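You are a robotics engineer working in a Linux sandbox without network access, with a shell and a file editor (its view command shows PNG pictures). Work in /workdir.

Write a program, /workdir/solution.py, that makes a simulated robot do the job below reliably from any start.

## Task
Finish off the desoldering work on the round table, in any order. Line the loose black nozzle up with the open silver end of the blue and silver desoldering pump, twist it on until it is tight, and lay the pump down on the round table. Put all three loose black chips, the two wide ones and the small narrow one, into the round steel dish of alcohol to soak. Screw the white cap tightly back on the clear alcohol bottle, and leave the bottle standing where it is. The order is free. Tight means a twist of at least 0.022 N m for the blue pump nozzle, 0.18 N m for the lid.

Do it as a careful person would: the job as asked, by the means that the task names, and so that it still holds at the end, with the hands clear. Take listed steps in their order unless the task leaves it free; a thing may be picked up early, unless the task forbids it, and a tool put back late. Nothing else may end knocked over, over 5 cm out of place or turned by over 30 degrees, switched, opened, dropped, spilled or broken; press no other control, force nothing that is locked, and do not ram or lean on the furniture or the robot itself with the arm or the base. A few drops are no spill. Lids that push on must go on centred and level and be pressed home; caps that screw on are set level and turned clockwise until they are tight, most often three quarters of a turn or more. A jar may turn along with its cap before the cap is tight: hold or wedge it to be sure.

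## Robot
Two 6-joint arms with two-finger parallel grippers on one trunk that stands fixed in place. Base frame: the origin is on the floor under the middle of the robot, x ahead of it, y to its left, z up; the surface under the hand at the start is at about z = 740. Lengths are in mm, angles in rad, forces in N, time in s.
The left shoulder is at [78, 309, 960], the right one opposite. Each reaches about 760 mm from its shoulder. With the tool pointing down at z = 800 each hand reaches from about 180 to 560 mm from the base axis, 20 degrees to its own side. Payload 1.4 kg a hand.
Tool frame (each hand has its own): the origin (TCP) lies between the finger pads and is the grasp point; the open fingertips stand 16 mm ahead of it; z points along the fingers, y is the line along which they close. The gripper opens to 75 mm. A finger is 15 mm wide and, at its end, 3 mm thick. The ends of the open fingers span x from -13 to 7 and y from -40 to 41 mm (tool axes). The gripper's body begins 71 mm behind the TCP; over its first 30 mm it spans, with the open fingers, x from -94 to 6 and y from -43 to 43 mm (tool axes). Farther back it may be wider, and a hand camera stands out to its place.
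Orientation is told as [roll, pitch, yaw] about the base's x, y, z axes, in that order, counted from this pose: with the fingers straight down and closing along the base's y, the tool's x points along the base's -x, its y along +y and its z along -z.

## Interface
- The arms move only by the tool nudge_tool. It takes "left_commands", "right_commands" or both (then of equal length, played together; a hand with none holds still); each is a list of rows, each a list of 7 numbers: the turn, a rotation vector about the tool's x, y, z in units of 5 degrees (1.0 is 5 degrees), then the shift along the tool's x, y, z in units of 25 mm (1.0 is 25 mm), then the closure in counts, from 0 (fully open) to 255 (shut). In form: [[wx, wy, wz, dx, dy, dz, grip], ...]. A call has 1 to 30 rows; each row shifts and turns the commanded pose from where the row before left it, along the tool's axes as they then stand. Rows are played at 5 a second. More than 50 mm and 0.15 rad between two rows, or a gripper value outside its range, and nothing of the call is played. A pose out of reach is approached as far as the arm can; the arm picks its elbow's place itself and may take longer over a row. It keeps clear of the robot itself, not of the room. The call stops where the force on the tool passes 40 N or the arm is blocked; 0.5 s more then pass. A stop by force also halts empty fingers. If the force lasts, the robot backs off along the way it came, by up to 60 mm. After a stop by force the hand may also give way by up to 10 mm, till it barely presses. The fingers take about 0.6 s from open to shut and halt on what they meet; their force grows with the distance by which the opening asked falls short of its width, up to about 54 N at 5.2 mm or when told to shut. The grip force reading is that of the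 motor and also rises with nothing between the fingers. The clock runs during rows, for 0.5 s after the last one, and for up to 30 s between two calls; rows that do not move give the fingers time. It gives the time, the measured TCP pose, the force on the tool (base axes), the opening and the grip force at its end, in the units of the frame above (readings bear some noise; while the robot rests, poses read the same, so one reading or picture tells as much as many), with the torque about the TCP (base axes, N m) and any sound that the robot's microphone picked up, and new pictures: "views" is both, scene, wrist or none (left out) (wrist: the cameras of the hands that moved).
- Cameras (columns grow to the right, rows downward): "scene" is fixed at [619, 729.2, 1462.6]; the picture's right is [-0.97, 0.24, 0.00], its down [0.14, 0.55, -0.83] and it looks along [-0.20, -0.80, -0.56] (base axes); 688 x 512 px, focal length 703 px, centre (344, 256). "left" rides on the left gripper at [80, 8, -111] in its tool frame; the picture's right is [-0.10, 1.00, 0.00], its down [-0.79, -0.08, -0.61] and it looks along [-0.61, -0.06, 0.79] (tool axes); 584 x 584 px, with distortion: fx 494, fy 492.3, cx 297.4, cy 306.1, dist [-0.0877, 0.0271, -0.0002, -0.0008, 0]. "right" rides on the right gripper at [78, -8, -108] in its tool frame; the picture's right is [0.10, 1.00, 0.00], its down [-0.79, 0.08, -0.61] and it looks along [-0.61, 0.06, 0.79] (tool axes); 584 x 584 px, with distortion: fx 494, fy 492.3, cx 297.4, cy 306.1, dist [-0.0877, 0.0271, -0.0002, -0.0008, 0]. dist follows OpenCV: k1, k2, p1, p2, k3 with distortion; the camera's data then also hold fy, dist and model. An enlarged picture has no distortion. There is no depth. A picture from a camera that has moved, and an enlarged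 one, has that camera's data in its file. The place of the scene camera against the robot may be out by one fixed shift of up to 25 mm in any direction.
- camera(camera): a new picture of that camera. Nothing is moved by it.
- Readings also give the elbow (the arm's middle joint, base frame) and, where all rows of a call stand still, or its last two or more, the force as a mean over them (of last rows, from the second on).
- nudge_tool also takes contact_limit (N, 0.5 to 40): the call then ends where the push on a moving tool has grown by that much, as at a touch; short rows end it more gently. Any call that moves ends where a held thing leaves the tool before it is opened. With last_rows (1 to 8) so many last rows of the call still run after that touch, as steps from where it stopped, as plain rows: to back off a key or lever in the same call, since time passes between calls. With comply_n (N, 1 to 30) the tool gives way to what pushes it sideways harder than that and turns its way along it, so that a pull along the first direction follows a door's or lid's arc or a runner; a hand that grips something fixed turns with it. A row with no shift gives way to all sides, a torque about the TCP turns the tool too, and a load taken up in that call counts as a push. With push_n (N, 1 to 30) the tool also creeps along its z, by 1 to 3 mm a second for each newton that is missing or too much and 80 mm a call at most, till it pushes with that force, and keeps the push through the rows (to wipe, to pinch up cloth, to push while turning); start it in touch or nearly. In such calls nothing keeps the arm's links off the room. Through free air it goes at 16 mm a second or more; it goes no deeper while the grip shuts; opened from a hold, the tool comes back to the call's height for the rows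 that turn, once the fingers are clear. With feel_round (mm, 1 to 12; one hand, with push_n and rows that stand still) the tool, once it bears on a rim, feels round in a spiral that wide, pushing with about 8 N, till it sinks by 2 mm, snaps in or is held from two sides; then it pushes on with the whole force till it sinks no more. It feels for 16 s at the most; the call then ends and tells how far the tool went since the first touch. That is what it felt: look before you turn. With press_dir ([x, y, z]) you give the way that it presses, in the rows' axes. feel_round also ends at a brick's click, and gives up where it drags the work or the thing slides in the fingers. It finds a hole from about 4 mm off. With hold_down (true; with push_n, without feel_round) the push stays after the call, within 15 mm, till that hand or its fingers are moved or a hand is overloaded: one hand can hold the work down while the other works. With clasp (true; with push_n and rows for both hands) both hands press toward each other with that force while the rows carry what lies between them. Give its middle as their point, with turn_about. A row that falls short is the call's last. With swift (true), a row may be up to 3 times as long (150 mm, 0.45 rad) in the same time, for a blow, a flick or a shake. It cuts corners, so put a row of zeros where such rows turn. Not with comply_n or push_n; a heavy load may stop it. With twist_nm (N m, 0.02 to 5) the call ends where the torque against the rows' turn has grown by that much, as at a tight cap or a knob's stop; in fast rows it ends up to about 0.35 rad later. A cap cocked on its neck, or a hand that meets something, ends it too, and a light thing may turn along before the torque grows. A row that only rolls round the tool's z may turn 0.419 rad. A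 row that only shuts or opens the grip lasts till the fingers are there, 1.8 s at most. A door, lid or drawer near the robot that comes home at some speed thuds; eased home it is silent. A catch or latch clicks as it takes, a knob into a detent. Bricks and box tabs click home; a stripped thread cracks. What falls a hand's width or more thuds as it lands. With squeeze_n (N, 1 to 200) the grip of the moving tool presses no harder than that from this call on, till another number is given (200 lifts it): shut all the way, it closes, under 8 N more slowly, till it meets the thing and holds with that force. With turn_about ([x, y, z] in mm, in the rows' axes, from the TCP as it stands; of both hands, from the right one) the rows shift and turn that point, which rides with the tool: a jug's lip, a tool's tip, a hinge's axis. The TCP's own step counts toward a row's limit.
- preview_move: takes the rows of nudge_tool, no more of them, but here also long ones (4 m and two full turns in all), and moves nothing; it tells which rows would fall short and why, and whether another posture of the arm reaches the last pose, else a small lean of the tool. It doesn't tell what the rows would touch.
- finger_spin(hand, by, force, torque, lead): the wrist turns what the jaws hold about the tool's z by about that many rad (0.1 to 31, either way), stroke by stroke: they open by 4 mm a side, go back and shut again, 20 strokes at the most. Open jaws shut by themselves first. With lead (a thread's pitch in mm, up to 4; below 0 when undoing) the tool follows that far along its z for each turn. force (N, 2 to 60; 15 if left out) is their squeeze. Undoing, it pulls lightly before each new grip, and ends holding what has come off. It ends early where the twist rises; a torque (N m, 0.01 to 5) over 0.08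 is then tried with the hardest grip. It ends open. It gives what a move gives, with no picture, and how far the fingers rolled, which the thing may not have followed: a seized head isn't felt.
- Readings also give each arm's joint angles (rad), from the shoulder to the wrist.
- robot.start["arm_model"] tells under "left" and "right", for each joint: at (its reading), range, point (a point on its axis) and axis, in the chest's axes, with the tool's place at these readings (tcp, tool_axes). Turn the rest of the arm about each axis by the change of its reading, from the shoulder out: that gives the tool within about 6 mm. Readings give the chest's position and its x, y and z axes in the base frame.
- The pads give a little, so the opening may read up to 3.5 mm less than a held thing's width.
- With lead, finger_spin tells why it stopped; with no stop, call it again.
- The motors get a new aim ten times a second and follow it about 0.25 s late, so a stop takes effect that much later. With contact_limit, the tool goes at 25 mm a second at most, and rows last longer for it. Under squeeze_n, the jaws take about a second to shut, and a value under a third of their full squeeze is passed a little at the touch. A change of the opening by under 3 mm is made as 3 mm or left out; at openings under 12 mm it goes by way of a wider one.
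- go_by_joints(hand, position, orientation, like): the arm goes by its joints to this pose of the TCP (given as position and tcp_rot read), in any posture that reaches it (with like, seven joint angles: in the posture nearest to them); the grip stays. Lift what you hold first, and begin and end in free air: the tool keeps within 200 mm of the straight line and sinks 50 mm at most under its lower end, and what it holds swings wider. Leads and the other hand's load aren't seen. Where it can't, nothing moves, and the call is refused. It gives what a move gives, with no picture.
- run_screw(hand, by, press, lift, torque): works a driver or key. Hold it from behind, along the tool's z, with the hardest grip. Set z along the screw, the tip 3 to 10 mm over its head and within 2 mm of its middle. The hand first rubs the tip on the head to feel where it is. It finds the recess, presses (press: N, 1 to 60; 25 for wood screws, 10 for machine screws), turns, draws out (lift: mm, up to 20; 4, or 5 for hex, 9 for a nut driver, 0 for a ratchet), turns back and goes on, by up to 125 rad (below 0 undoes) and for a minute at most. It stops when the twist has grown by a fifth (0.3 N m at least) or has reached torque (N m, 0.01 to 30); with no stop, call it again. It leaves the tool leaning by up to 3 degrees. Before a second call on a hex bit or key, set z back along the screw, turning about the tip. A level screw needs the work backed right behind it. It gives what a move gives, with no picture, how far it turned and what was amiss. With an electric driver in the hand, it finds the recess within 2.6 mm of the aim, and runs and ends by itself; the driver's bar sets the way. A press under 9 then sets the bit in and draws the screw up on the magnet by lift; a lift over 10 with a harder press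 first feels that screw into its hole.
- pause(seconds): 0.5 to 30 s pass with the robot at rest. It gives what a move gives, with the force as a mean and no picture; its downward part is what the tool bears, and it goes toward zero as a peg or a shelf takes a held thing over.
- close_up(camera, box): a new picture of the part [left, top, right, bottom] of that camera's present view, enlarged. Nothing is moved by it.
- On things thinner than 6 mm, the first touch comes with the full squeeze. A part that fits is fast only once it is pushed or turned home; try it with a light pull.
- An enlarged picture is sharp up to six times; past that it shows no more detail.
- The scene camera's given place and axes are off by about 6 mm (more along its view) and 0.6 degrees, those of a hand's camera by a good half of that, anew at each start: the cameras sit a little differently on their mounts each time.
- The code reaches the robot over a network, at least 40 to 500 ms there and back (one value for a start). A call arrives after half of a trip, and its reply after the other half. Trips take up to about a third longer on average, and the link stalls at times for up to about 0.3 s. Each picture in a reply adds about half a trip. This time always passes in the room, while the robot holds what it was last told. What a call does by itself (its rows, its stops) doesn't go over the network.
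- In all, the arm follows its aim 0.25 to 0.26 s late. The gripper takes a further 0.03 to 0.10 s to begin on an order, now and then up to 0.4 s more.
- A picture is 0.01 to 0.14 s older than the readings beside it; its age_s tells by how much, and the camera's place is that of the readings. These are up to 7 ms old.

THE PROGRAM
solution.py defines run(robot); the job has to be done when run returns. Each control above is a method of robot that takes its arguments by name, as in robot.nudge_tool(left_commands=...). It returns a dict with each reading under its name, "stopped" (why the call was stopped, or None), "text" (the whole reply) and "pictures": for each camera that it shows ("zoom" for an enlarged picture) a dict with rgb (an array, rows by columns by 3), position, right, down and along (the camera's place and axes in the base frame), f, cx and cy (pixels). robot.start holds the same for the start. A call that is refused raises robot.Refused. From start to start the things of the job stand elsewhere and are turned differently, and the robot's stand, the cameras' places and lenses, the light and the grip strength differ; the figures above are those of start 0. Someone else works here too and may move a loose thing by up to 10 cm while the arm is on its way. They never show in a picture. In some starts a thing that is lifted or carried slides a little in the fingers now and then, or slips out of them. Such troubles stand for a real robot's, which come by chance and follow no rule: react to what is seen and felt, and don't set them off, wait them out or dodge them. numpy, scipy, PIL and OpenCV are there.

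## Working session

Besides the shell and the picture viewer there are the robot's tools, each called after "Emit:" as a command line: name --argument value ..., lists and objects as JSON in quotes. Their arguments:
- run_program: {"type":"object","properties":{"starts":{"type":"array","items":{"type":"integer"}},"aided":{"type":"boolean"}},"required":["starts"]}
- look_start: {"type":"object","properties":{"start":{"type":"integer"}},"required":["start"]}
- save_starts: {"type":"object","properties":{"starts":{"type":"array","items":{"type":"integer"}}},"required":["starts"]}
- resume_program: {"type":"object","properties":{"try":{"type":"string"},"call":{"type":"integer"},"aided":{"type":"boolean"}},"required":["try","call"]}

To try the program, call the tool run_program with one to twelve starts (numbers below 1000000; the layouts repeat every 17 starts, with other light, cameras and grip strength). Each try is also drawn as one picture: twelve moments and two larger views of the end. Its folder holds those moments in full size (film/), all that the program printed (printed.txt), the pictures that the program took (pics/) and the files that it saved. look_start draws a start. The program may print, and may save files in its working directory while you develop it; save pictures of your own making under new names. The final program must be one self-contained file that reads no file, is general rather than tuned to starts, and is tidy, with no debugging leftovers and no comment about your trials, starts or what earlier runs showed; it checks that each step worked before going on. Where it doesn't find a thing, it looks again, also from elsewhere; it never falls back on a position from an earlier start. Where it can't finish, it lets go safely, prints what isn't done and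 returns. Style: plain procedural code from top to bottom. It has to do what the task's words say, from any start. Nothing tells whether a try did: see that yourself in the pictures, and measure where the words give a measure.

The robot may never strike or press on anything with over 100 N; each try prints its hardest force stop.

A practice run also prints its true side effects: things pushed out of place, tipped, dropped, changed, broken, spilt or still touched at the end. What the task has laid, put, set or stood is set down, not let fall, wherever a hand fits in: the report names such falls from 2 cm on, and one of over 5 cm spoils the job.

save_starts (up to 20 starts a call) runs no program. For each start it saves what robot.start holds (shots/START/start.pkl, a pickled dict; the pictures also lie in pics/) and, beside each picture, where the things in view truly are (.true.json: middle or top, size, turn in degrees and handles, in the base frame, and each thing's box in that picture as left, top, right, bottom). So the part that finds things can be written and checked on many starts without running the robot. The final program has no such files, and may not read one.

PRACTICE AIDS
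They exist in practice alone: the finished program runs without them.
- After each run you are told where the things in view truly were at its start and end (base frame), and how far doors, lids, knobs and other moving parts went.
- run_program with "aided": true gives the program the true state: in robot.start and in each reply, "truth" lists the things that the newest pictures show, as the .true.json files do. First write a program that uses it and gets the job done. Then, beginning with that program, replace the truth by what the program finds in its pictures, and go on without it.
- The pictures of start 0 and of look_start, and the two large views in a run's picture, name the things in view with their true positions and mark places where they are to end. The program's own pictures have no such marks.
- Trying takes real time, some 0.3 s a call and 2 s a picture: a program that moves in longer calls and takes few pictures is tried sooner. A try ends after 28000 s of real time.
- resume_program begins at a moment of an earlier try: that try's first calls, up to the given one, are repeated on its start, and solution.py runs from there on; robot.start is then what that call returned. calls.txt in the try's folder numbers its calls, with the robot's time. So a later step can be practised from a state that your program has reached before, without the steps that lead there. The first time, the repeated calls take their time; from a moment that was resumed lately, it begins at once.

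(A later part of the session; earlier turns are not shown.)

```bash
cd /workdir; ls; wc -l dev/p/*.py
```

```text
dev
pics
runs
shots
solution.py
start0
   72 dev/p/a_head.py
  112 dev/p/b_kin.py
  109 dev/p/c_move.py
   87 dev/p/d_view.py
   99 dev/p/e_cloth.py
  155 dev/p/f_survey.py
  237 dev/p/g_find.py
   96 dev/p/h_fit.py
  116 dev/p/i_space.py
  106 dev/p/j_look.py
  212 dev/p/k_pick.py
   89 dev/p/l_screw.py
  134 dev/p/m_cap.py
  160 dev/p/n_nozzle.py
  103 dev/p/o_chips.py
   57 dev/p/p_run.py
   77 dev/p/y_log.py
 2021 total
```

```bash
cd /workdir/dev; cat tr.sh; cat calls.py; cat rs.py; ls /workdir/tries 2>/dev/null | tail -30; ls
```

```text
#!/bin/bash
# tr.sh run [pattern] : compact trace
sed -e 's/\[-\?0\.0,-\?0\.0,1\.0\], //' -e 's/,740\.0\]/]/g' -e 's/,-\?0\.0\]/]/g' -e "s/salvaged//; s/'//g" -e 's/ -> None//' /workdir/runs/$1/trace.txt | grep -E "${2:-.}" | cut -c1-${3:-200}
from ld import *
run=sys.argv[1]; LOG,F=replay(run); rd={}
want=set()
for a in sys.argv[3:]:
    lo,hi=map(int,a.split('-')); want|=set(range(lo,hi+1))
hands={'l':['left'],'r':['right'],'b':['left','right']}[sys.argv[2]]
for i,(n,a,r,p) in enumerate(LOG):
    rd.update(r)
    if i not in want: continue
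    state['readings']=rd
    rows={k[0]:(len(v),v[-1][6]) for k,v in a.items() if 'commands' in k}
    s=f"{i} {n[:5]} {rows} {[v for k,v in a.items() if 'commands' not in k and k!='box']}"
    if n=='nudge_tool':
        for h in hands: s+=f" | {h[0]} {np.round(tool_pose(h)[0],1)} w{rd[h+'_grip_width']} g{rd[h+'_grip_force']} F{rd[h+'_force']}"
    s+=' '+' '.join(l[:100] for l in r['text'].split('\n') if l.strip() and not any(l.startswith(x) for x in('left_','right_','chest','time','taken','left joints allow','right joints allow')) and 'times;' not in l)
    print(s.replace("'",''))
import sys,glob,re,os,pickle,numpy as np
for r in sorted(glob.glob(f'../runs/{sys.argv[1]}_*'),key=lambda r:int(r.split('start')[1])):
    T=open(r+'/trace.txt').read().replace("'",'').split('\n')
    pecks=sum('touch' in t and ' cap from' in t for t in T)-1
    tw=[(m.group(1)[0],float(m.group(2)),float(m.group(3)),float(m.group(4))) for m in (re.search(r'twist -> (\w+) \[\S+, (\S+)\] .*Mz=(\S+) .*yaw=(\S+)',t) for t in T) if m]
    first=[float(m.group(1)) for m in (re.search(r'plan_tightening.*\[(\S+), \S+\]\]$',t) for t in T) if m]
    cap=''.join(t[0] for t in tw if t[1]>0.1); noz=''.join(t[0] for t in tw if t[1]<0.1)
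    cm=[abs(t[2]) for t in tw if t[1]>0.1 and t[0]=='T']
    capturn=sum(first[-1]-t[3] for t in tw if t[1]>0.1) if first else 0
    rel=[m.group(1) for m in (re.search(r'chip from \[\S+\] miss \S+ foot \[\S+,\S+,7(\S+)\]',t) for t in T) if m][1::2]
    low={}
    for t in T:
        m=re.search(r'fit_round -> .* (\S+)\] \((\w+, [\d.]+)',t)
        if m: low[m.group(2)]=min(low.get(m.group(2),9),float(m.group(1)))
        m=re.search(r'(refine_flat|find) -> \((dish|[a-z ]*chip|pump), \S+, \S+, (\S+)\)',t)
        if m and (m.group(1)=='refine_flat' or m.group(2)=='dish'): low[m.group(2)]=min(low.get(m.group(2),9),float(m.group(3)))
    N={'far, 13.6':'cap','whole, 24.85':'bot','sides, 13.8':'cob','near, 9.84':'noz','whole, 9.25':'mou','wide chip':'wi','narrow chip':'na','pump':'pu','dish':'di'}
    F=max((np.linalg.norm(eval(m.group(1))) for m in (re.search(r' F (\[.*?\])',t) for t in T) if m),default=0)
    print(r.split('start')[1],f'pk{pecks} cap {cap} {np.degrees(capturn):.0f}° Mz{max(cm,default=0):.2f} noz {noz} rel',*rel,'|',*(f'{N.get(k,k)}{int(100*v)}' for k,v in low.items()),f'| F{F:.0f} unreg{sum("unregistered" in t for t in T)}', [t.split('SOUND')[1][:40] for t in T if 'SOUND' in t] or '')
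build.sh
bv.pkl
cal
calls.py
e1.py
e10.py
e11.py
e12.py
e2.py
e3.py
e4.py
e5.py
e6.py
e7.py
e8.py
e9.py
ed.py
fake.py
joints.py
kin.py
lay
lay.py
ld.py
lib0.py
m0.png
m1.png
m2.png
map10.png
map2.png
map4.png
mkset.py
mont.py
o0.txt
o1.txt
p
reg.py
reg10.pkl
reg2.pkl
reg4.pkl
rs.py
seat.pkl
set
sol.py
summ.py
t1.py
t10.py
t11.py
t12.py
t13.py
t14.py
t15.py
t16.py
t17.py
t18.py
t19.py
t2.py
t20.py
t21.py
t22.py
t23.py
t24.py
t25.py
t26.py
t27.py
t28.py
t29.py
t3.py
t30.py
t31.py
t32.py
t33.py
t34.py
t35.py
t36.py
t37.py
t38.py
t39.py
t4.py
t40.py
t41.py
t42.py
t43.py
t44.py
t45.py
t46.py
t47.py
t48.py
t49.py
t5.py
t50.py
t51.py
t52.py
t53.py
t54.py
t55.py
t56.py
t57.py
t6.py
t60.py
t61.py
t62.py
t63.py
t64.py
t65.py
t66.py
t67.py
t68.py
t69.py
t7.py
t70.py
t71.py
t72.py
t73.py
t74.py
t75.py
t76.py
t77.py
t78.py
t79.py
t8.py
t80.py
t81.py
t82.py
t83.py
t84.py
t85.py
t86.py
t87.py
t88.py
t89.py
t9.py
t90.py
t91.py
tr.sh
two.pkl
undefined.py
v.png
vis0.py
x1.py
x10.py
x11.py
x12.py
x13.py
x2.py
x20.py
x21.py
x22.py
x23.py
x3.py
x4.py
x5.py
x6.py
x7.py
x8.py
x9.py
```

```bash
cd /workdir/dev/p; cat a_head.py b_kin.py c_move.py d_view.py
```

```text
"""Finish off the desoldering work: chips into the dish, nozzle on the pump, cap on the bottle.

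The arms' readings are several degrees off, so every hand picture is matched against the
weave of the tablecloth as the scene camera sees it.  That gives the true pose of the hand.
All places below are in that table frame, in mm; angles are in rad.
"""
from itertools import product

import cv2
import numpy as np
from scipy.optimize import least_squares
from scipy.spatial import cKDTree
from scipy.spatial.transform import Rotation

HANDS = ("left", "right")
TABLE_Z = 740.0
TABLE_RADIUS = 283.0
CLEAR_Z = 945.0                    # height of the TCP at which the fingers pass over everything
TIP = 16.0                         # the fingertips stand this far ahead of the TCP
UP = np.array([0.0, 0.0, 1.0])
TOOL_DOWN = np.diag([-1.0, 1.0, -1.0])
JOINTS = [0, 1, 3, 4, 5, 6]        # the readings' third joint is fixed
SAG = np.radians([0.0, 0.05, 0.05, 0.7, 0.6, 0.3])    # usual give of each joint per N m

state = {}                         # the robot, its latest readings, the table and the things
arms = {}                          # for each hand: its model, calibration and last command


class Trouble(Exception):
    """A step did not work out."""


# ---------------------------------------------------------------- geometry

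def norm(v):
    return float(np.linalg.norm(v))


def unit(v):
    return np.asarray(v, float) / norm(v)


def turn(rotvec):
    return cv2.Rodrigues(np.asarray(rotvec, float))[0]


def rotvec_of(matrix):
    return Rotation.from_matrix(matrix).as_rotvec()


def orthonormal(matrix):
    u, _, vt = np.linalg.svd(matrix)
    return u @ vt


def attitude(yaw, lean=0.0):
    """Tool axes: turned by yaw, the fingers leaning away from the camera's side by lean."""
    return turn([0, 0, yaw]) @ turn([0, -lean, 0]) @ TOOL_DOWN


def heading(angle):
    return np.array([np.cos(angle), np.sin(angle), 0.0])


def wrap(angle):
    return (angle + np.pi) % (2 * np.pi) - np.pi


def at_height(point, height):
    return np.array([point[0], point[1], TABLE_Z + height])


# ---------------------------------------------------------------- arm model

def load_arm(hand, start):
    model = start["arm_model"][hand]
    chest = np.array(start["chest position"], float)
    axes = np.array(model["axis"], float)[JOINTS]
    camera = make_view(start["pictures"][hand])
    position, rotation = read_pose(hand, start)
    arm = dict(at=np.array(model["at"])[JOINTS], limits=np.array(model["range"])[JOINTS],
               points=np.array(model["point"])[JOINTS] + chest,
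               axes=axes / np.linalg.norm(axes, axis=1)[:, None],
               tcp=np.array(model["tcp"]) + chest, tool=orthonormal(np.array(model["tool_axes"]).T),
               eye=rotation.T @ (camera["C"] - position), eye_axes=rotation.T @ camera["R"],
               offsets=np.zeros(6), sag=SAG.copy(), shift=np.zeros(3),
               fix=(np.zeros(3), np.zeros(3)), grip=0, held=None)
    arm["limits"][2, 0] = 0.5    # the elbow stays bent
    arms[hand] = arm
    arm["aim"] = read_joints(hand)


def chain(hand, q):
    """The tool's place and axes, and each joint's point and axis, at the joint angles q."""
    arm = arms[hand]
    rotation, shift, points, axes = np.eye(3), np.zeros(3), [], []
    for point, axis, angle in zip(arm["points"], arm["axes"], q - arm["at"]):
        points.append(rotation @ point + shift)
        axes.append(rotation @ axis)
        step = turn(axis * angle)
        shift = shift + rotation @ (point - step @ point)
        rotation = rotation @ step
    return rotation @ arm["tcp"] + shift, rotation @ arm["tool"], np.array(points), np.array(axes)


def gravity_torques(hand, q):
    position, rotation, points, axes = chain(hand, q)
    middles = np.array([(points[1] + points[2]) / 2, (points[2] + points[3]) / 2, points[4],
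                        points[5], position + rotation @ [-44, 0, -90]])
    weights = np.array([1.5, 1.0, 0.45, 0.4, 0.7]) * 9.81e-3
    torques = np.zeros(6)
    for j in range(1, 6):
        lever = weights[j - 1:] @ (middles[j - 1:] - points[j])
        torques[j] = axes[j, 1] * lever[0] - axes[j, 0] * lever[1]
    return torques


def true_chain(hand, q):
    """As chain, but where the arm truly stands when its joints read q."""
    arm = arms[hand]
    position, rotation, points, axes = chain(hand, q + arm["offsets"] + arm["sag"] * gravity_torques(hand, q))
    shift = arm["shift"] + arm["fix"][0]
    return position + shift, turn(arm["fix"][1]) @ rotation, points + shift, axes


def solve_joints(hand, position, rotation, q, model=true_chain, steps=40, margin=0.0):
    """Joint readings near q that bring the tool to a pose, and by how much (mm) they miss it."""
    low, high = (arms[hand]["limits"] + [margin, -margin]).T
    for _ in range(steps):
        here, axes_here, points, axes = model(hand, q)
        error = np.r_[position - here, 200 * cv2.Rodrigues(rotation @ axes_here.T)[0].ravel()]
        if norm(error) < 0.02:
            break
        jacobian = np.vstack([np.cross(axes, here - points).T, 200 * axes.T])
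        pull = jacobian.T @ error
        jacobian *= ((q > low) | (pull > 0)) & ((q < high) | (pull < 0))
        step = np.linalg.solve(jacobian.T @ jacobian + 50 * np.eye(6), jacobian.T @ error)
        moved = np.clip(q + step * min(1.0, 0.4 / np.abs(step).max()), low, high)
        if np.abs(moved - q).max() < 1e-4:
            break
        q = moved
    return q, norm(error)


def bearing(hand, point):
    """The direction from an arm's base to a point."""
    base = arms[hand]["points"][0]
    return np.arctan2(point[1] - base[1], point[0] - base[0])


def posture(hand, position, rotation, margin=0.06):
    """Joint readings for a pose, well inside their ranges, or None."""
    side = 1.0 if hand == "right" else -1.0
    towards = bearing(hand, position)
    roll = wrap(towards - np.arctan2(-rotation[0, 1], rotation[1, 1]))
    seed = np.array([side * towards, 0.7, 1.3, 1.0, np.pi / 2, np.clip(side * roll, -2, 2)])
    q, miss = solve_joints(hand, position, rotation, seed)
    low, high = arms[hand]["limits"].T
    return q if miss < 0.3 and np.all(q > low + margin) and np.all(q < high - margin) else None


def read_pose(hand, readings):
    rotation = Rotation.from_euler("xyz", readings[hand + "_tcp_rot"]).as_matrix() @ TOOL_DOWN
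    return np.array(readings[hand + "_position"], float), rotation


def read_joints(hand):
    """The joint readings, refined by the finer reading of the tool's place."""
    q = np.array(state["readings"][hand + "_joint angles"], float)[JOINTS]
    return solve_joints(hand, *read_pose(hand, state["readings"]), q, chain, steps=2)[0]


def tool_pose(hand):
    return true_chain(hand, read_joints(hand))[:2]


def other_than(hand):
    return HANDS[hand == "left"]


def opening(hand):
    return state["readings"][hand + "_grip_width"]


# ---------------------------------------------------------------- moving

FRICTION = np.array([4.0, 11.0, 5.0, 3.8, 3.8, 3.8]) * 1e-3    # how far a moving joint trails its command


def call(name, **arguments):
    reply = getattr(state["robot"], name)(**arguments)
    state["readings"].update({key: value for key, value in reply.items() if key != "pictures"})
    return reply


def rows_through(hand, aims):
    """Rows for nudge_tool that lead the command through a list of joint angles."""
    rows = []
    position, rotation = chain(hand, arms[hand]["aim"])[:2]
    for q in aims:
        next_position, next_rotation = chain(hand, q)[:2]
        spin = rotvec_of(rotation.T @ next_rotation)
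        parts = int(max(norm(spin) / 0.145, norm(next_position - position) / 48)) + 1
        for _ in range(parts):
            shift = rotation.T @ (next_position - position) / parts
            rows.append([*map(float, spin / parts / np.radians(5)), *map(float, shift / 25), arms[hand]["grip"]])
            rotation = rotation @ turn(spin / parts)
        position, rotation = next_position, next_rotation
    return rows


def play(hand, path, touching=False, **options):
    """Lead the joints through a list of readings.  Returns True if a twist_nm among the options ended it.

    The command runs ahead by what friction holds back.  What a hand in free air still misses
    at the end goes into the estimate of where its command stands.
    """
    drive, aims = np.zeros(6), []
    for before, q in zip([read_joints(hand), *path], path):
        drive = np.clip(drive + (q - before) / 0.002, -1, 1)
        aims.append(q + FRICTION * drive)
    rows = rows_through(hand, aims)
    for first in range(0, len(rows), 30):
        stopped = call("nudge_tool", **{hand + "_commands": rows[first:first + 30]}, **options)["stopped"]
        if stopped:
            break
    miss = read_joints(hand) - path[-1]
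    share = 0.0 if touching else 0.6 if np.abs(miss).max() < 0.03 else 1.0
    arms[hand]["aim"] = read_joints(hand) if stopped else aims[-1] + share * miss
    for holder in HANDS:
        check_hold(holder)
    if stopped and "torque" not in stopped:
        raise Trouble(f"the {hand} arm was stopped: {stopped}")
    return bool(stopped)


def check_hold(hand):
    thing = arms[hand]["held"]
    if thing and opening(hand) < thing["width"] - 4:
        arms[hand]["held"] = None
        raise Trouble(f"the {thing['kind']} slipped out of the {hand} hand")


def forget_fix(hand):
    """Drop the correction that the last picture gave; it only holds near where that was taken."""
    arms[hand]["fix"] = (np.zeros(3), np.zeros(3))


def swing(hand, q, pace=1.0):
    """Go by the joints to the readings q, through free air."""
    begin = read_joints(hand)
    distance = norm(chain(hand, q)[0] - chain(hand, begin)[0])
    count = int(max(distance / 35, np.abs(q - begin).max() / 0.11) / pace) + 2
    shares = np.linspace(0, 1, count + 1)[1:]
    forget_fix(hand)
    play(hand, [begin + (q - begin) * (s + (1 - np.cos(np.pi * s)) / 2) / 2 for s in shares])


def line(hand, position, rotation=None, step=15.0, touching=False):
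    """Move the tool straight to a pose, by rows of about step mm."""
    q = read_joints(hand)
    begin, begin_rotation = true_chain(hand, q)[:2]
    spin = np.zeros(3) if rotation is None else rotvec_of(rotation @ begin_rotation.T)
    count = int(max(norm(position - begin) / step, norm(spin) / 0.1)) + 1
    path = []
    for share in np.linspace(0, 1, count + 1)[1:]:
        q = solve_joints(hand, begin + share * (position - begin), turn(share * spin) @ begin_rotation, q)[0]
        path.append(q)
    play(hand, path, touching)


def settle(hand, position, rotation, tolerance=1.2, tries=5):
    """Correct the tool in free air until it stands at a pose, asking for less after so many tries."""
    for slack in [0] * tries + [2, 3, 4, 6]:
        here, axes = tool_pose(hand)
        if norm(position - here) < tolerance + slack and norm(rotvec_of(rotation @ axes.T)) < 0.02 + 0.01 * slack:
            return
        line(hand, position, rotation, 8)
    check_arrival(hand, position, 8)


def check_arrival(hand, position, slack):
    if norm(tool_pose(hand)[0] - position) > slack:
        raise Trouble(f"the {hand} hand did not get where it was sent")


def set_grip(hand, width, squeeze=200):
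    """Open or shut the fingers to a width in mm."""
    arms[hand]["grip"] = int(round(np.clip(255 * (1 - width / 75), 0, 255)))
    if call("nudge_tool", **{hand + "_commands": [[0, 0, 0, 0, 0, 0, arms[hand]["grip"]]]}, squeeze_n=squeeze)["stopped"]:
        arms[hand]["aim"] = read_joints(hand)


# ---------------------------------------------------------------- pictures

def make_view(picture):
    axes = orthonormal(np.array([picture["right"], picture["down"], picture["along"]], float).T)
    lens = np.array([[picture["f"], 0, picture["cx"]], [0, picture.get("fy", picture["f"]), picture["cy"]], [0, 0, 1.0]])
    return dict(rgb=np.ascontiguousarray(picture["rgb"]), C=np.array(picture["position"], float), R=axes,
                K=lens, dist=np.array(picture.get("dist", np.zeros(5)), float))


def project(view, points):
    local = (points - view["C"]) @ view["R"]
    depth = np.maximum(local[..., 2], 1e-3)
    x, y = local[..., 0] / depth, local[..., 1] / depth
    k1, k2, p1, p2, _ = view["dist"]
    if k1:
        r2 = np.minimum(x * x + y * y, 2.0)
        scale = 1 + k1 * r2 + k2 * r2 * r2
        x, y = (x * scale + 2 * p1 * x * y + p2 * (r2 + 2 * x * x),
                y * scale + p1 * (r2 + 2 * y * y) + 2 * p2 * x * y)
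    lens = view["K"]
    return np.stack([lens[0, 0] * x + lens[0, 2], lens[1, 1] * y + lens[1, 2]], -1)


def rays(view, pixels):
    flat = cv2.undistortPoints(np.array(pixels, float).reshape(-1, 1, 2), view["K"], view["dist"]).reshape(-1, 2)
    return np.c_[flat, np.ones(len(flat))] @ view["R"].T


def on_level(view, pixels, height=0.0):
    """Where the rays through pixels meet the level plane at a height over the table."""
    directions = rays(view, pixels)
    return view["C"] + directions * ((TABLE_Z + height - view["C"][2]) / directions[:, 2])[:, None]


def sample(view, points, image=None):
    """The picture's values at a two-dimensional array of points in space."""
    pixels = project(view, points).astype(np.float32)
    return cv2.remap(view["rgb"] if image is None else image, pixels[..., 0], pixels[..., 1], cv2.INTER_LINEAR)


def level_grid(corner, shape, pitch, height=0.0):
    grid = np.empty((*shape, 3), np.float32)
    grid[..., 0] = (corner[0] + pitch * np.arange(shape[0]))[:, None]
    grid[..., 1] = corner[1] + pitch * np.arange(shape[1])
    grid[..., 2] = TABLE_Z + height
    return grid


def displaced(view, change):
    """A view whose camera is shifted by change[:3] and turned by change[3:] mm at 300 mm."""
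    return dict(view, C=view["C"] + change[:3], R=turn(change[3:] / 300) @ view["R"])


def blur(image, sigma):
    return cv2.GaussianBlur(image, (0, 0), sigma)


def scene_view(box=None):
    if box is None:
        view = make_view(call("camera", camera="scene")["pictures"]["scene"])
    else:
        view = make_view(call("close_up", camera="scene", box=[int(v) for v in box])["pictures"]["zoom"])
    return dict(view, C=state["scene"]["C"], R=state["scene"]["R"])


def scene_close_up(middle, reach):
    """An enlarged scene picture of everything within reach of a point."""
    whole = state["scene"]
    rows, columns = whole["rgb"].shape[:2]
    half = reach * whole["K"][0, 0] / norm(middle - whole["C"]) * np.array([1.0, rows / columns])
    centre = np.clip(project(whole, middle), half, [columns, rows] - half)
    return scene_view([*(centre - half), *(centre + half)])


def hand_view(hand, box=None):
    """A new picture of a hand's camera, placed by the calibrated arm model."""
    if box is None:
        view = make_view(call("camera", camera=hand)["pictures"][hand])
    else:
        view = make_view(call("close_up", camera=hand, box=[int(v) for v in box])["pictures"]["zoom"])
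    return dict(view, **camera_pose(hand, *tool_pose(hand)), hand=hand, q=read_joints(hand), width=opening(hand))


def camera_pose(hand, position, rotation):
    return dict(C=position + rotation @ arms[hand]["eye"], R=rotation @ arms[hand]["eye_axes"])
```

```bash
cd /workdir/dev/p; cat f_survey.py g_find.py
```

```text
# ---------------------------------------------------------------- survey and calibration

def find_table(view):
    """The middle of the round table, from the largest even patch of cloth that a scene picture shows."""
    corner, pitch = np.array([0.0, -600.0]), 3.0
    colour = blur(sample(view, level_grid(corner, (400, 400), pitch)).astype(np.float32), 1) + 1
    warmth = np.log(colour[..., 0] / colour[..., 2])
    light = colour.mean(2) > 0.6 * np.percentile(colour.mean(2), 93)
    cloth = cv2.morphologyEx((light & (warmth < 0.5)).astype(np.uint8), cv2.MORPH_CLOSE, np.ones((9, 9)))
    inside = cv2.circle(np.zeros((241, 241), np.float32), (120, 120), 100, 1, -1)
    outside = cv2.circle(np.zeros((241, 241), np.float32), (120, 120), 112, 1, 16)
    score = cv2.filter2D(cloth.astype(np.float32), -1, inside - outside, borderType=cv2.BORDER_CONSTANT)
    return at_height(corner + pitch * np.array(np.unravel_index(score.argmax(), score.shape)), 0)


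def viewing_posture(hand, point, roll, height, lean=0.0, bank=0.0):
    """Joint readings from which the hand's camera has a point of the table in the clear part of its picture."""
    yaw = bearing(hand, point) + roll
    for extra in np.arange(0.0, 0.9, 0.1):
        for ahead in (0.4, 0.55):
            rotation = attitude(yaw, lean + extra) @ turn([bank, 0, 0])
            sight = rotation @ [-np.sin(ahead), 0, np.cos(ahead)]
            eye = point + sight * height / sight[2]
            position = eye - rotation @ arms[hand]["eye"]
            q = posture(hand, position, rotation)
            if q is not None and position[2] >= CLEAR_Z - 15:
                return q
    return None


def survey_views(hand, detour=0):
    """Pictures of the hand's side of the table from well differing postures; each detour takes other ones."""
    side = 1.0 if hand == "left" else -1.0
    stations = [(-50, 200, 0.0, 320, -0.2, 0.0), (-140, 150, -1.3, 320, 0.0, 0.0), (-170, 60, 0.0, 380, -0.1, 0.2),
                (-170, 70, 1.1, 310, 0.0, 0.0), (-50, 60, 0.0, 320, 0.25, -0.2)]
    aside = heading(1.1 * detour - 1.1) if detour else np.zeros(3)
    views = []
    for dx, dy, roll, height, lean, bank in stations:
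        point = state["table"] + np.array([1, side, 1]) * ([dx, dy, 0] + 60 * aside)
        q = viewing_posture(hand, point, side * (roll + 0.4 * aside[1]), height, lean, side * bank)
        if q is not None:
            go(hand, q)
            views.append(hand_view(hand))
    return views


FINGERTIP = np.array([5.0, 1.6, 15.0])    # the point that find_fingertips sees; y is counted from the pad


def find_fingertips(hand, views):
    """Pixels of the two open fingertips, which stay dark while the background changes."""
    grey = np.max([view["rgb"].mean(2) for view in views], 0).astype(np.float32)
    view = dict(views[0], C=arms[hand]["eye"], R=arms[hand]["eye_axes"])
    tips = []
    for side in (-1, 1):
        u, v = project(view, fingertip(side, 75.0)).astype(int)
        window = cv2.resize(grey[v - 45:v + 45, u - 45:u + 45], None, fx=4, fy=4, interpolation=cv2.INTER_CUBIC)
        dark = window < (np.percentile(window, 2) + np.percentile(window, 70)) / 2
        _, labels = cv2.connectedComponents(dark.astype(np.uint8))
        rows, columns = np.nonzero(labels == np.bincount(labels[-1][dark[-1]]).argmax())
        end = rows < rows.min() + 24
        tips.append([(columns[end].mean() - 1.5) / 4 + u - 45, (rows[end].mean() - 1.5) / 4 + v - 45])
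    return np.array(tips)


def fingertip(side, width):
    return np.array([FINGERTIP[0], side * (width / 2 + FINGERTIP[1]), FINGERTIP[2]])


def calibrate_eye(hand, views):
    """Find where the camera sits on its hand from where it sees the fingertips."""
    arm = arms[hand]
    tips = np.array([fingertip(side, opening(hand)) for side in (-1, 1)])
    pixels = find_fingertips(hand, views)
    view = dict(views[0], C=arm["eye"], R=arm["eye_axes"])
    fit = least_squares(lambda x: np.r_[(project(displaced(view, x), tips) - pixels).ravel() / 0.3, x[:3] / 4, x[3:] / 1.5], np.zeros(6))
    if np.abs(fit.x).max() < 20:
        view = displaced(view, fit.x)
        arm["eye"], arm["eye_axes"] = view["C"], view["R"]


def level_scene(views):
    """Tilt the scene camera until the table is a true plane to all the hand pictures."""
    scene = state["scene"]
    scene_pixels = [project(scene, view["points"]) for view in views]

    def refit(tilt):
        tilted = displaced(scene, np.r_[0, 0, 0, tilt, 0])
        return tilted, [fit_camera(view, on_level(tilted, pixels), view["pixels"])
                        for view, pixels in zip(views, scene_pixels)]

    fit = least_squares(lambda tilt: np.concatenate([rest for _, rest in refit(tilt - 100)[1]]), np.full(2, 100.0),
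                        diff_step=0.003, loss="soft_l1", f_scale=0.3, max_nfev=4)
    state["scene"], fits = refit(fit.x - 100)
    return [view for view, _ in fits]


def calibrate_arms(views):
    """Fit the joints' offsets and give, and the map's place and scale, to the placed hand pictures."""
    middle = state["table"]
    spreads = np.r_[np.radians([2.0, 2.0, 2.0, 3.0, 3.0, 3.0]), np.radians([0.01, 0.08, 0.08, 0.4, 0.4, 0.3]), 1.0, 1.0]

    def apply(x):
        for hand, values in zip(HANDS, x[5:].reshape(2, -1) * spreads):
            arms[hand].update(offsets=values[:6], sag=SAG + values[6:12], shift=np.r_[values[12:], 2 * x[4]])
        spin = turn(0.01 * x[3] * UP)
        return lambda view: dict(view, C=middle + (1 + 0.05 * x[0]) * spin @ (view["C"] - middle) + np.r_[30 * x[1:3], 0],
                                 R=spin @ view["R"])

    def misfit(x):
        to_base = apply(x)
        errors = [x]
        for view in map(to_base, views):
            model = camera_pose(view["hand"], *true_chain(view["hand"], view["q"])[:2])
            errors += [(view["C"] - model["C"]) / 1.0, cv2.Rodrigues(view["R"] @ model["R"].T)[0].ravel() / 0.004]
        return np.concatenate(errors)

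    fit = least_squares(misfit, np.zeros(5 + 2 * len(spreads)), loss="soft_l1", f_scale=2.0, max_nfev=12)
    to_base = apply(fit.x)
    state["scene"] = to_base(state["scene"])
    return [to_base(view) for view in views]


def calibrate(scene_views, hand_views):
    for hand in HANDS:
        calibrate_eye(hand, [view for view in hand_views if view["hand"] == hand])
    build_map(scene_views)
    placed = [view for view in (register(view, rough=True) for view in hand_views) if view is not None]
    placed = calibrate_arms(level_scene(placed))
    scene_views = [dict(view, C=state["scene"]["C"], R=state["scene"]["R"]) for view in scene_views]
    build_map(scene_views)
    return scene_views, placed


def survey():
    """Look the table over with all three cameras and calibrate them and the arms against it."""
    start = state["robot"].start
    state.update(scene=make_view(start["pictures"]["scene"]), things=[])
    for hand in HANDS:
        load_arm(hand, start)
    for hand in HANDS:
        park(hand)
    whole = scene_view()
    state["table"] = find_table(whole)
    scene_views = [whole] + [scene_close_up(state["table"] + [-110, dy, 0], 210) for dy in (-130, 130)]
    hand_views = []
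    for hand in HANDS:
        hand_views += survey_views(hand)
        park(hand)
    scene_views, hand_views = calibrate(scene_views, hand_views)
    views = [prepare(view) for view in scene_views[1:] + hand_views]
    state["table"] = find_rings(views, [(0, TABLE_RADIUS)], state["table"], 45, 2.0)[0]
    return views


# ---------------------------------------------------------------- finding things

FINGER = np.array([[16, -6, 3], [4, -16, 4.5], [-8, -27, 6.5], [-20, -38, 12], [-31, -47, 17],
                   [-43, -68, 22], [-50, -92, 25], [-70, -92, 25]], float)    # z, back x, thickness


def finger_corners(side, width):
    return np.array([[x, side * (width / 2 + y), z] for z, back, thick in FINGER for x in (7, back) for y in (0, thick)])


def prepare(view):
    """Add the picture with the cloth's colour as white, and the part that the own gripper leaves free."""
    rows, columns = view["rgb"].shape[:2]
    free = np.zeros((rows, columns), np.uint8)
    free[3:-3, 3:-3] = 1
    if "hand" in view:
        own = dict(view, C=arms[view["hand"]]["eye"], R=arms[view["hand"]]["eye_axes"])
        body = np.array([[x, y, -58] for x in (7, -94) for y in (-70, 70)], float)
        for corners in (finger_corners(-1, view["width"]), finger_corners(1, view["width"]), body):
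            hull = cv2.convexHull(project(own, corners).astype(np.int32))
            cv2.fillConvexPoly(free, hull, 0)
            cv2.polylines(free, [hull], True, 0, 7)
    grid = state["map"]["grid"][::8, ::8]
    colours = sample(view, grid)[(sample(view, grid, free) > 0) & (state["map"]["known"][::8, ::8] > 0)]
    colours = colours if len(colours) > 30 else view["rgb"].reshape(-1, 3)
    cloth = np.median(colours[colours.mean(1) >= np.percentile(colours.mean(1), 40)], 0)
    return dict(view, tone=(view["rgb"] / cloth).astype(np.float32), free=free.astype(np.float32))


def region(middle, reach, pitch, height):
    count = 2 * int(reach / pitch) + 1
    return level_grid(np.asarray(middle[:2]) - pitch * (count // 2), (count, count), pitch, height)


def correlate(image, kernel):
    return cv2.filter2D(image, -1, kernel.astype(np.float32), borderType=cv2.BORDER_CONSTANT)


def ring_score(view, grid, radius, pitch):
    """For each point of a level grid, how well edges run along a circle round it, and how much of that shows."""
    tone = np.log(blur(sample(view, grid, view["tone"]), 0.8) + 0.1)
    free = cv2.erode((sample(view, grid, view["free"]) > 0.99).astype(np.float32), np.ones((5, 5)))
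    gx, gy = (cv2.Sobel(tone, -1, *order, scale=1 / 8) for order in ((0, 1), (1, 0)))
    xx, yy, xy = (gx * gx).sum(2), (gy * gy).sum(2), (gx * gy).sum(2)
    weight = free / (xx + yy + 0.035 ** 2)
    offsets = np.arange(-int(radius / pitch) - 3, int(radius / pitch) + 4) * pitch
    x, y = np.meshgrid(offsets, offsets, indexing="ij")
    ring = np.exp(-0.5 * ((np.hypot(x, y) - radius) / (0.7 * pitch)) ** 2).astype(np.float32)
    ring /= ring.sum()
    angle = 2 * np.arctan2(y, x)
    score = correlate((xx - yy) * weight, ring * np.cos(angle)) + correlate(2 * xy * weight, ring * np.sin(angle))
    return score, correlate(free, ring)


def best_point(score, grid):
    """The grid's point with the highest score, finer than the grid, and that score."""
    i, j = np.unravel_index(score[1:-1, 1:-1].argmax(), (len(score) - 2, score.shape[1] - 2))
    i, j = i + 1, j + 1
    steps = np.clip([peak_offset(*score[i - 1:i + 2, j]), peak_offset(*score[i, j - 1:j + 2])], -1, 1)
    return at_height(grid[i, j, :2] + steps * (grid[1, 0, 0] - grid[0, 0, 0]), 0), float(score[i, j])


def find_rings(views, rings, middle, reach, pitch):
    """The place of an upright round thing with edges at rings (height, radius), and how clearly it shows."""
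    margin = max(radius for _, radius in rings) + 3 * pitch
    total = shown = 0
    for height, radius in rings:
        grid = region(middle, reach + margin, pitch, height)
        for view in views:
            score, seen = ring_score(view, grid, radius, pitch)
            total, shown = total + score, shown + seen
    score = total / (shown + 0.15 * len(rings) * np.sqrt(len(views)))
    score[np.linalg.norm(grid[..., :2] - middle[:2], axis=2) > reach] = 0
    return best_point(score, grid)


def top_view(views, grid):
    """The middle value of what the views show on a level grid; not a number where none shows it."""
    layers = np.array([np.where(sample(view, grid, view["free"])[..., None] > 0.99, sample(view, grid, view["tone"]), np.nan)
                       for view in views])
    middle = np.maximum(np.isfinite(layers).sum(0) - 1, 0) // 2
    return np.take_along_axis(np.sort(layers, 0), middle[None], 0)[0]


def features(views, grid):
    """How black, deep blue, white and unlike the cloth the top view is, and where it shows the table."""
    tone = top_view(views, grid)
    known = np.isfinite(tone[..., 0]) & (np.linalg.norm(grid[..., :2] - state["table"][:2], axis=2) < TABLE_RADIUS - 2)
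    red, green, blue = np.nan_to_num(tone).transpose(2, 0, 1)
    grey = (red + green + blue) / 3
    bluish = np.clip(6 * (blue - red) / (blue + red + 0.15) - 1.2, 0, 1)
    reddish = np.clip(8 * (red - green) / (red + green + 0.1) - 0.3, 0, 1)
    return dict(black=np.clip((0.62 - grey) / 0.27, 0, 1) * (1 - bluish) * (1 - reddish),
                blue=bluish * np.clip((1.05 - blue) / 0.2, 0, 1),
                white=np.clip(8 * (blue - red) - 0.6, 0, 1) * np.clip((grey - 0.8) / 0.15, 0, 1),
                other=np.clip(np.maximum((0.85 - grey) / 0.2, 12 * (green - red) - 0.3), 0, 1),
                known=known.astype(np.float32))


def box(x0, x1, y0, y1):
    return lambda x, y: np.maximum(np.maximum(x0 - x, x - x1), np.maximum(y0 - y, y - y1))


def around(outside, near, far):
    return lambda x, y: np.maximum(near - outside(x, y), outside(x, y) - far)


def wide_body(x, y):
    return np.minimum(box(-15.5, 15.5, -5, 5)(x, y), box(-8.5, 8.5, 0, 11)(x, y))


def narrow_body(x, y):
    return box(-9.5, 9.5, -3.2, 3.2)(x, y)


def nozzle_body(x, y):
    return np.hypot(x, y) - 9.5


# Things as they look from above: the height of that view, their reach, and (feature, weight, part),
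# where a part is a function that gives the distance outside it.
LOOKS = {
    "wide chip": (3.0, 32, [("black", 1.0, wide_body), ("black", -0.7, around(wide_body, 0.5, 5)),
                            ("other", -0.45, around(box(-15.5, 15.5, -17.5, 11), 4, 10))]),
    "narrow chip": (4.0, 20, [("black", 1.0, narrow_body), ("black", -0.6, around(narrow_body, 0.5, 5)),
                              ("black", -1.0, around(narrow_body, 5, 10)),
                              ("black", -0.4, lambda x, y: box(11, 15, -3, 3)(np.abs(x), y))]),
    "nozzle": (6.0, 17, [("black", 1.0, nozzle_body), ("black", -1.0, around(nozzle_body, 1, 6))]),
    "rolled cap": (22.0, 24, [("white", 1.0, box(-7, 7, -11, 11)), ("white", -1.5, around(box(-8, 8, -14, 14), 2, 8))]),
    "pump": (10.0, 86, [("blue", 0.5, box(9, 62, -10, 10)), ("blue", -0.5, around(box(9, 76, -10, 10), 0.5, 7)),
                        ("black", 0.2, box(64, 76, -8, 8)), ("other", 0.3, box(-76, 8, -10, 10)),
                        ("other", -0.2, around(box(-76, 76, -10, 10), 1, 7))]),
}


def find_flat(views, kind, middle, reach, pitch, yaws, taken=()):
    """The place and turn of a low thing near middle, and how well it matches.

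    taken lists (place, radius) of patches in which it is not to be sought.
    """
    height, extent, parts = LOOKS[kind]
    grid = region(middle, reach + extent, pitch, height)
    seen = features(views, grid)
    offsets = np.arange(-int(extent / pitch), int(extent / pitch) + 1) * pitch
    x, y = np.meshgrid(offsets, offsets, indexing="ij")
    allowed = np.linalg.norm(grid[..., :2] - middle[:2], axis=2) <= reach
    for place, radius in taken:
        allowed &= np.linalg.norm(grid[..., :2] - place[:2], axis=2) > radius
    found = []
    for yaw in yaws:
        score, shown = 0, 1
        for feature, weight, part in parts:
            inside = np.clip(0.5 - part(x * np.cos(yaw) + y * np.sin(yaw), y * np.cos(yaw) - x * np.sin(yaw)) / pitch, 0, 1)
            share = correlate(seen["known"], inside / inside.sum())
            score = score + weight * correlate(seen[feature] * seen["known"], inside / inside.sum()) / (share + 0.01)
            shown = shown + abs(weight) * (share - 1) / 2
        found.append((*best_point(score * np.clip(shown / 0.8, 0, 1) * allowed, grid), yaw))
    place, score, yaw = max(found, key=lambda entry: entry[1])
    return dict(kind=kind, place=place, yaw=yaw, score=score)


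def refine_flat(views, thing, reach=5.0, span=0.2):
    yaws = thing["yaw"] + (np.linspace(-span, span, 11) if len(TURNS[thing["kind"]]) > 1 else np.zeros(1))
    return find_flat(views, thing["kind"], thing["place"], reach, 1.0 if thing["kind"] == "pump" else 0.5, yaws)


RINGS = {"dish": [(46, 41), (46, 44)], "bottle": [(66, 26.25), (75, 26.25), (92.5, 26)], "cap": [(15.5, 13.7)]}
SIZES = {"dish": (45, 47), "bottle": (27, 138), "cap": (15, 17), "nozzle": (11, 28), "pump": (11, 24),
         "wide chip": (19, 6), "narrow chip": (10, 7), "fallen cap": (15, 17), "rolled cap": (16, 29),
         "fallen nozzle": (14, 21)}    # radius and height; a fallen cap lies upside down, a rolled one on its side
TURNS = {"pump": np.arange(60) * np.pi / 30, "wide chip": np.arange(24) * np.pi / 12,
         "narrow chip": np.arange(12) * np.pi / 12, "rolled cap": np.arange(12) * np.pi / 12, "nozzle": [0.0]}

# How well a thing must match when it is sought in several pictures.
FOUND = {"dish": 0.45, "bottle": 0.33, "cap": 0.5, "pump": 0.54, "nozzle": 0.57, "wide chip": 0.5, "narrow chip": 0.62,
         "fallen cap": 0.5, "rolled cap": 0.78, "fallen nozzle": 0.51}


def footprint(thing):
    """Upright cylinders (place, radius, height) that hold a thing."""
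    steps = np.arange(-94, 72, 8.5) if thing["kind"] == "pump" else [0.0]
    return [(thing["place"] + step * heading(thing["yaw"]), *SIZES[thing["kind"]]) for step in steps]


def find(views, kind, middle, reach, others=()):
    """The best match for a kind of thing within reach of a point, away from other things."""
    if kind in RINGS:
        place, score = find_rings(views, RINGS[kind], middle, reach, 1.5)
        return dict(kind=kind, place=find_rings(views, RINGS[kind], place, 3, 0.5)[0], yaw=0.0, score=score)
    taken = [(place, radius + 3) for other in others for place, radius, _ in footprint(other)]
    return refine_flat(views, find_flat(views, kind, middle, reach, 2.5 if kind == "pump" else 1.5, TURNS[kind], taken))


# The outline of the nozzle's black part round the middle of its ring, and the ways in which the
# nozzle can rest: on its foot or on its ring and its tip.  Each is (kind, tilt, the ring's height, yaw).
NOZZLE_BLACK = np.array([radius * heading(angle) + along * UP for radius, along in ((9.9, -2.3), (9.9, 2.3), (3.2, 8.2))
                         for angle in np.arange(16) * np.pi / 8])
NOZZLE_RESTS = [("nozzle", 0.0, 2.3, 0.0)] + [("fallen nozzle", 1.92, 10.1, yaw) for yaw in np.arange(48) * np.pi / 24]


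def fit_nozzle(views, middle):
    """How and where the nozzle rests near a point, by the outline of its black part in each view."""
    pitch, level = 0.7, 7.0
    grid = region(middle, 36, pitch, level)
    near = np.linalg.norm(grid[..., :2] - middle[:2], axis=2) < 14
    parts = [(view, features([view], grid)) for view in views]
    parts = [(view, seen) for view, seen in parts if seen["known"].mean() > 0.3]
    found = []
    for kind, tilt, height, yaw in NOZZLE_RESTS:
        points = at_height(middle, height) + NOZZLE_BLACK @ (turn(yaw * UP) @ turn([0, tilt, 0])).T
        score, shown = np.zeros(grid.shape[:2]), 0.5
        for view, seen in parts:
            corners = (on_level(view, project(view, points), level) - middle)[:, 1::-1] / pitch + 40
            inside = cv2.fillConvexPoly(np.zeros((81, 81), np.uint8), cv2.convexHull(corners.round().astype(np.int32)), 1)
            outside = cv2.dilate(inside, np.ones((9, 9))) - inside
            kernel = inside / inside.sum() - outside / outside.sum()
            score += correlate((seen["black"] ** 2 - 0.5) * seen["known"], kernel)
            shown += correlate(seen["known"], np.abs(kernel) / 2)
        place, match = best_point(score / shown * near, grid)
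        found.append(dict(kind=kind, place=place, yaw=yaw, score=match))
    return max(found, key=lambda thing: thing["score"])


def find_on_table(views, kind, others):
    """The best match for a kind of thing anywhere on the table.  The cap and the nozzle may have fallen over."""
    found = []
    for _ in range(4 if kind == "nozzle" else 1):
        found.append(find(views, kind, state["table"], TABLE_RADIUS + 10, others + found))
    if kind == "nozzle":
        return max((fit_nozzle(views, patch["place"]) for patch in found), key=lambda thing: thing["score"])
    if kind == "cap" and found[0]["score"] < FOUND["cap"]:
        return find_on_table(views, "rolled cap", others)
    if kind == "cap" and np.median(top_view(views, region(found[0]["place"], 3.5, 1.0, 15.5))) < 0.8:
        return dict(found[0], kind="fallen cap")    # its shaded inside shows
    return found[0]
```

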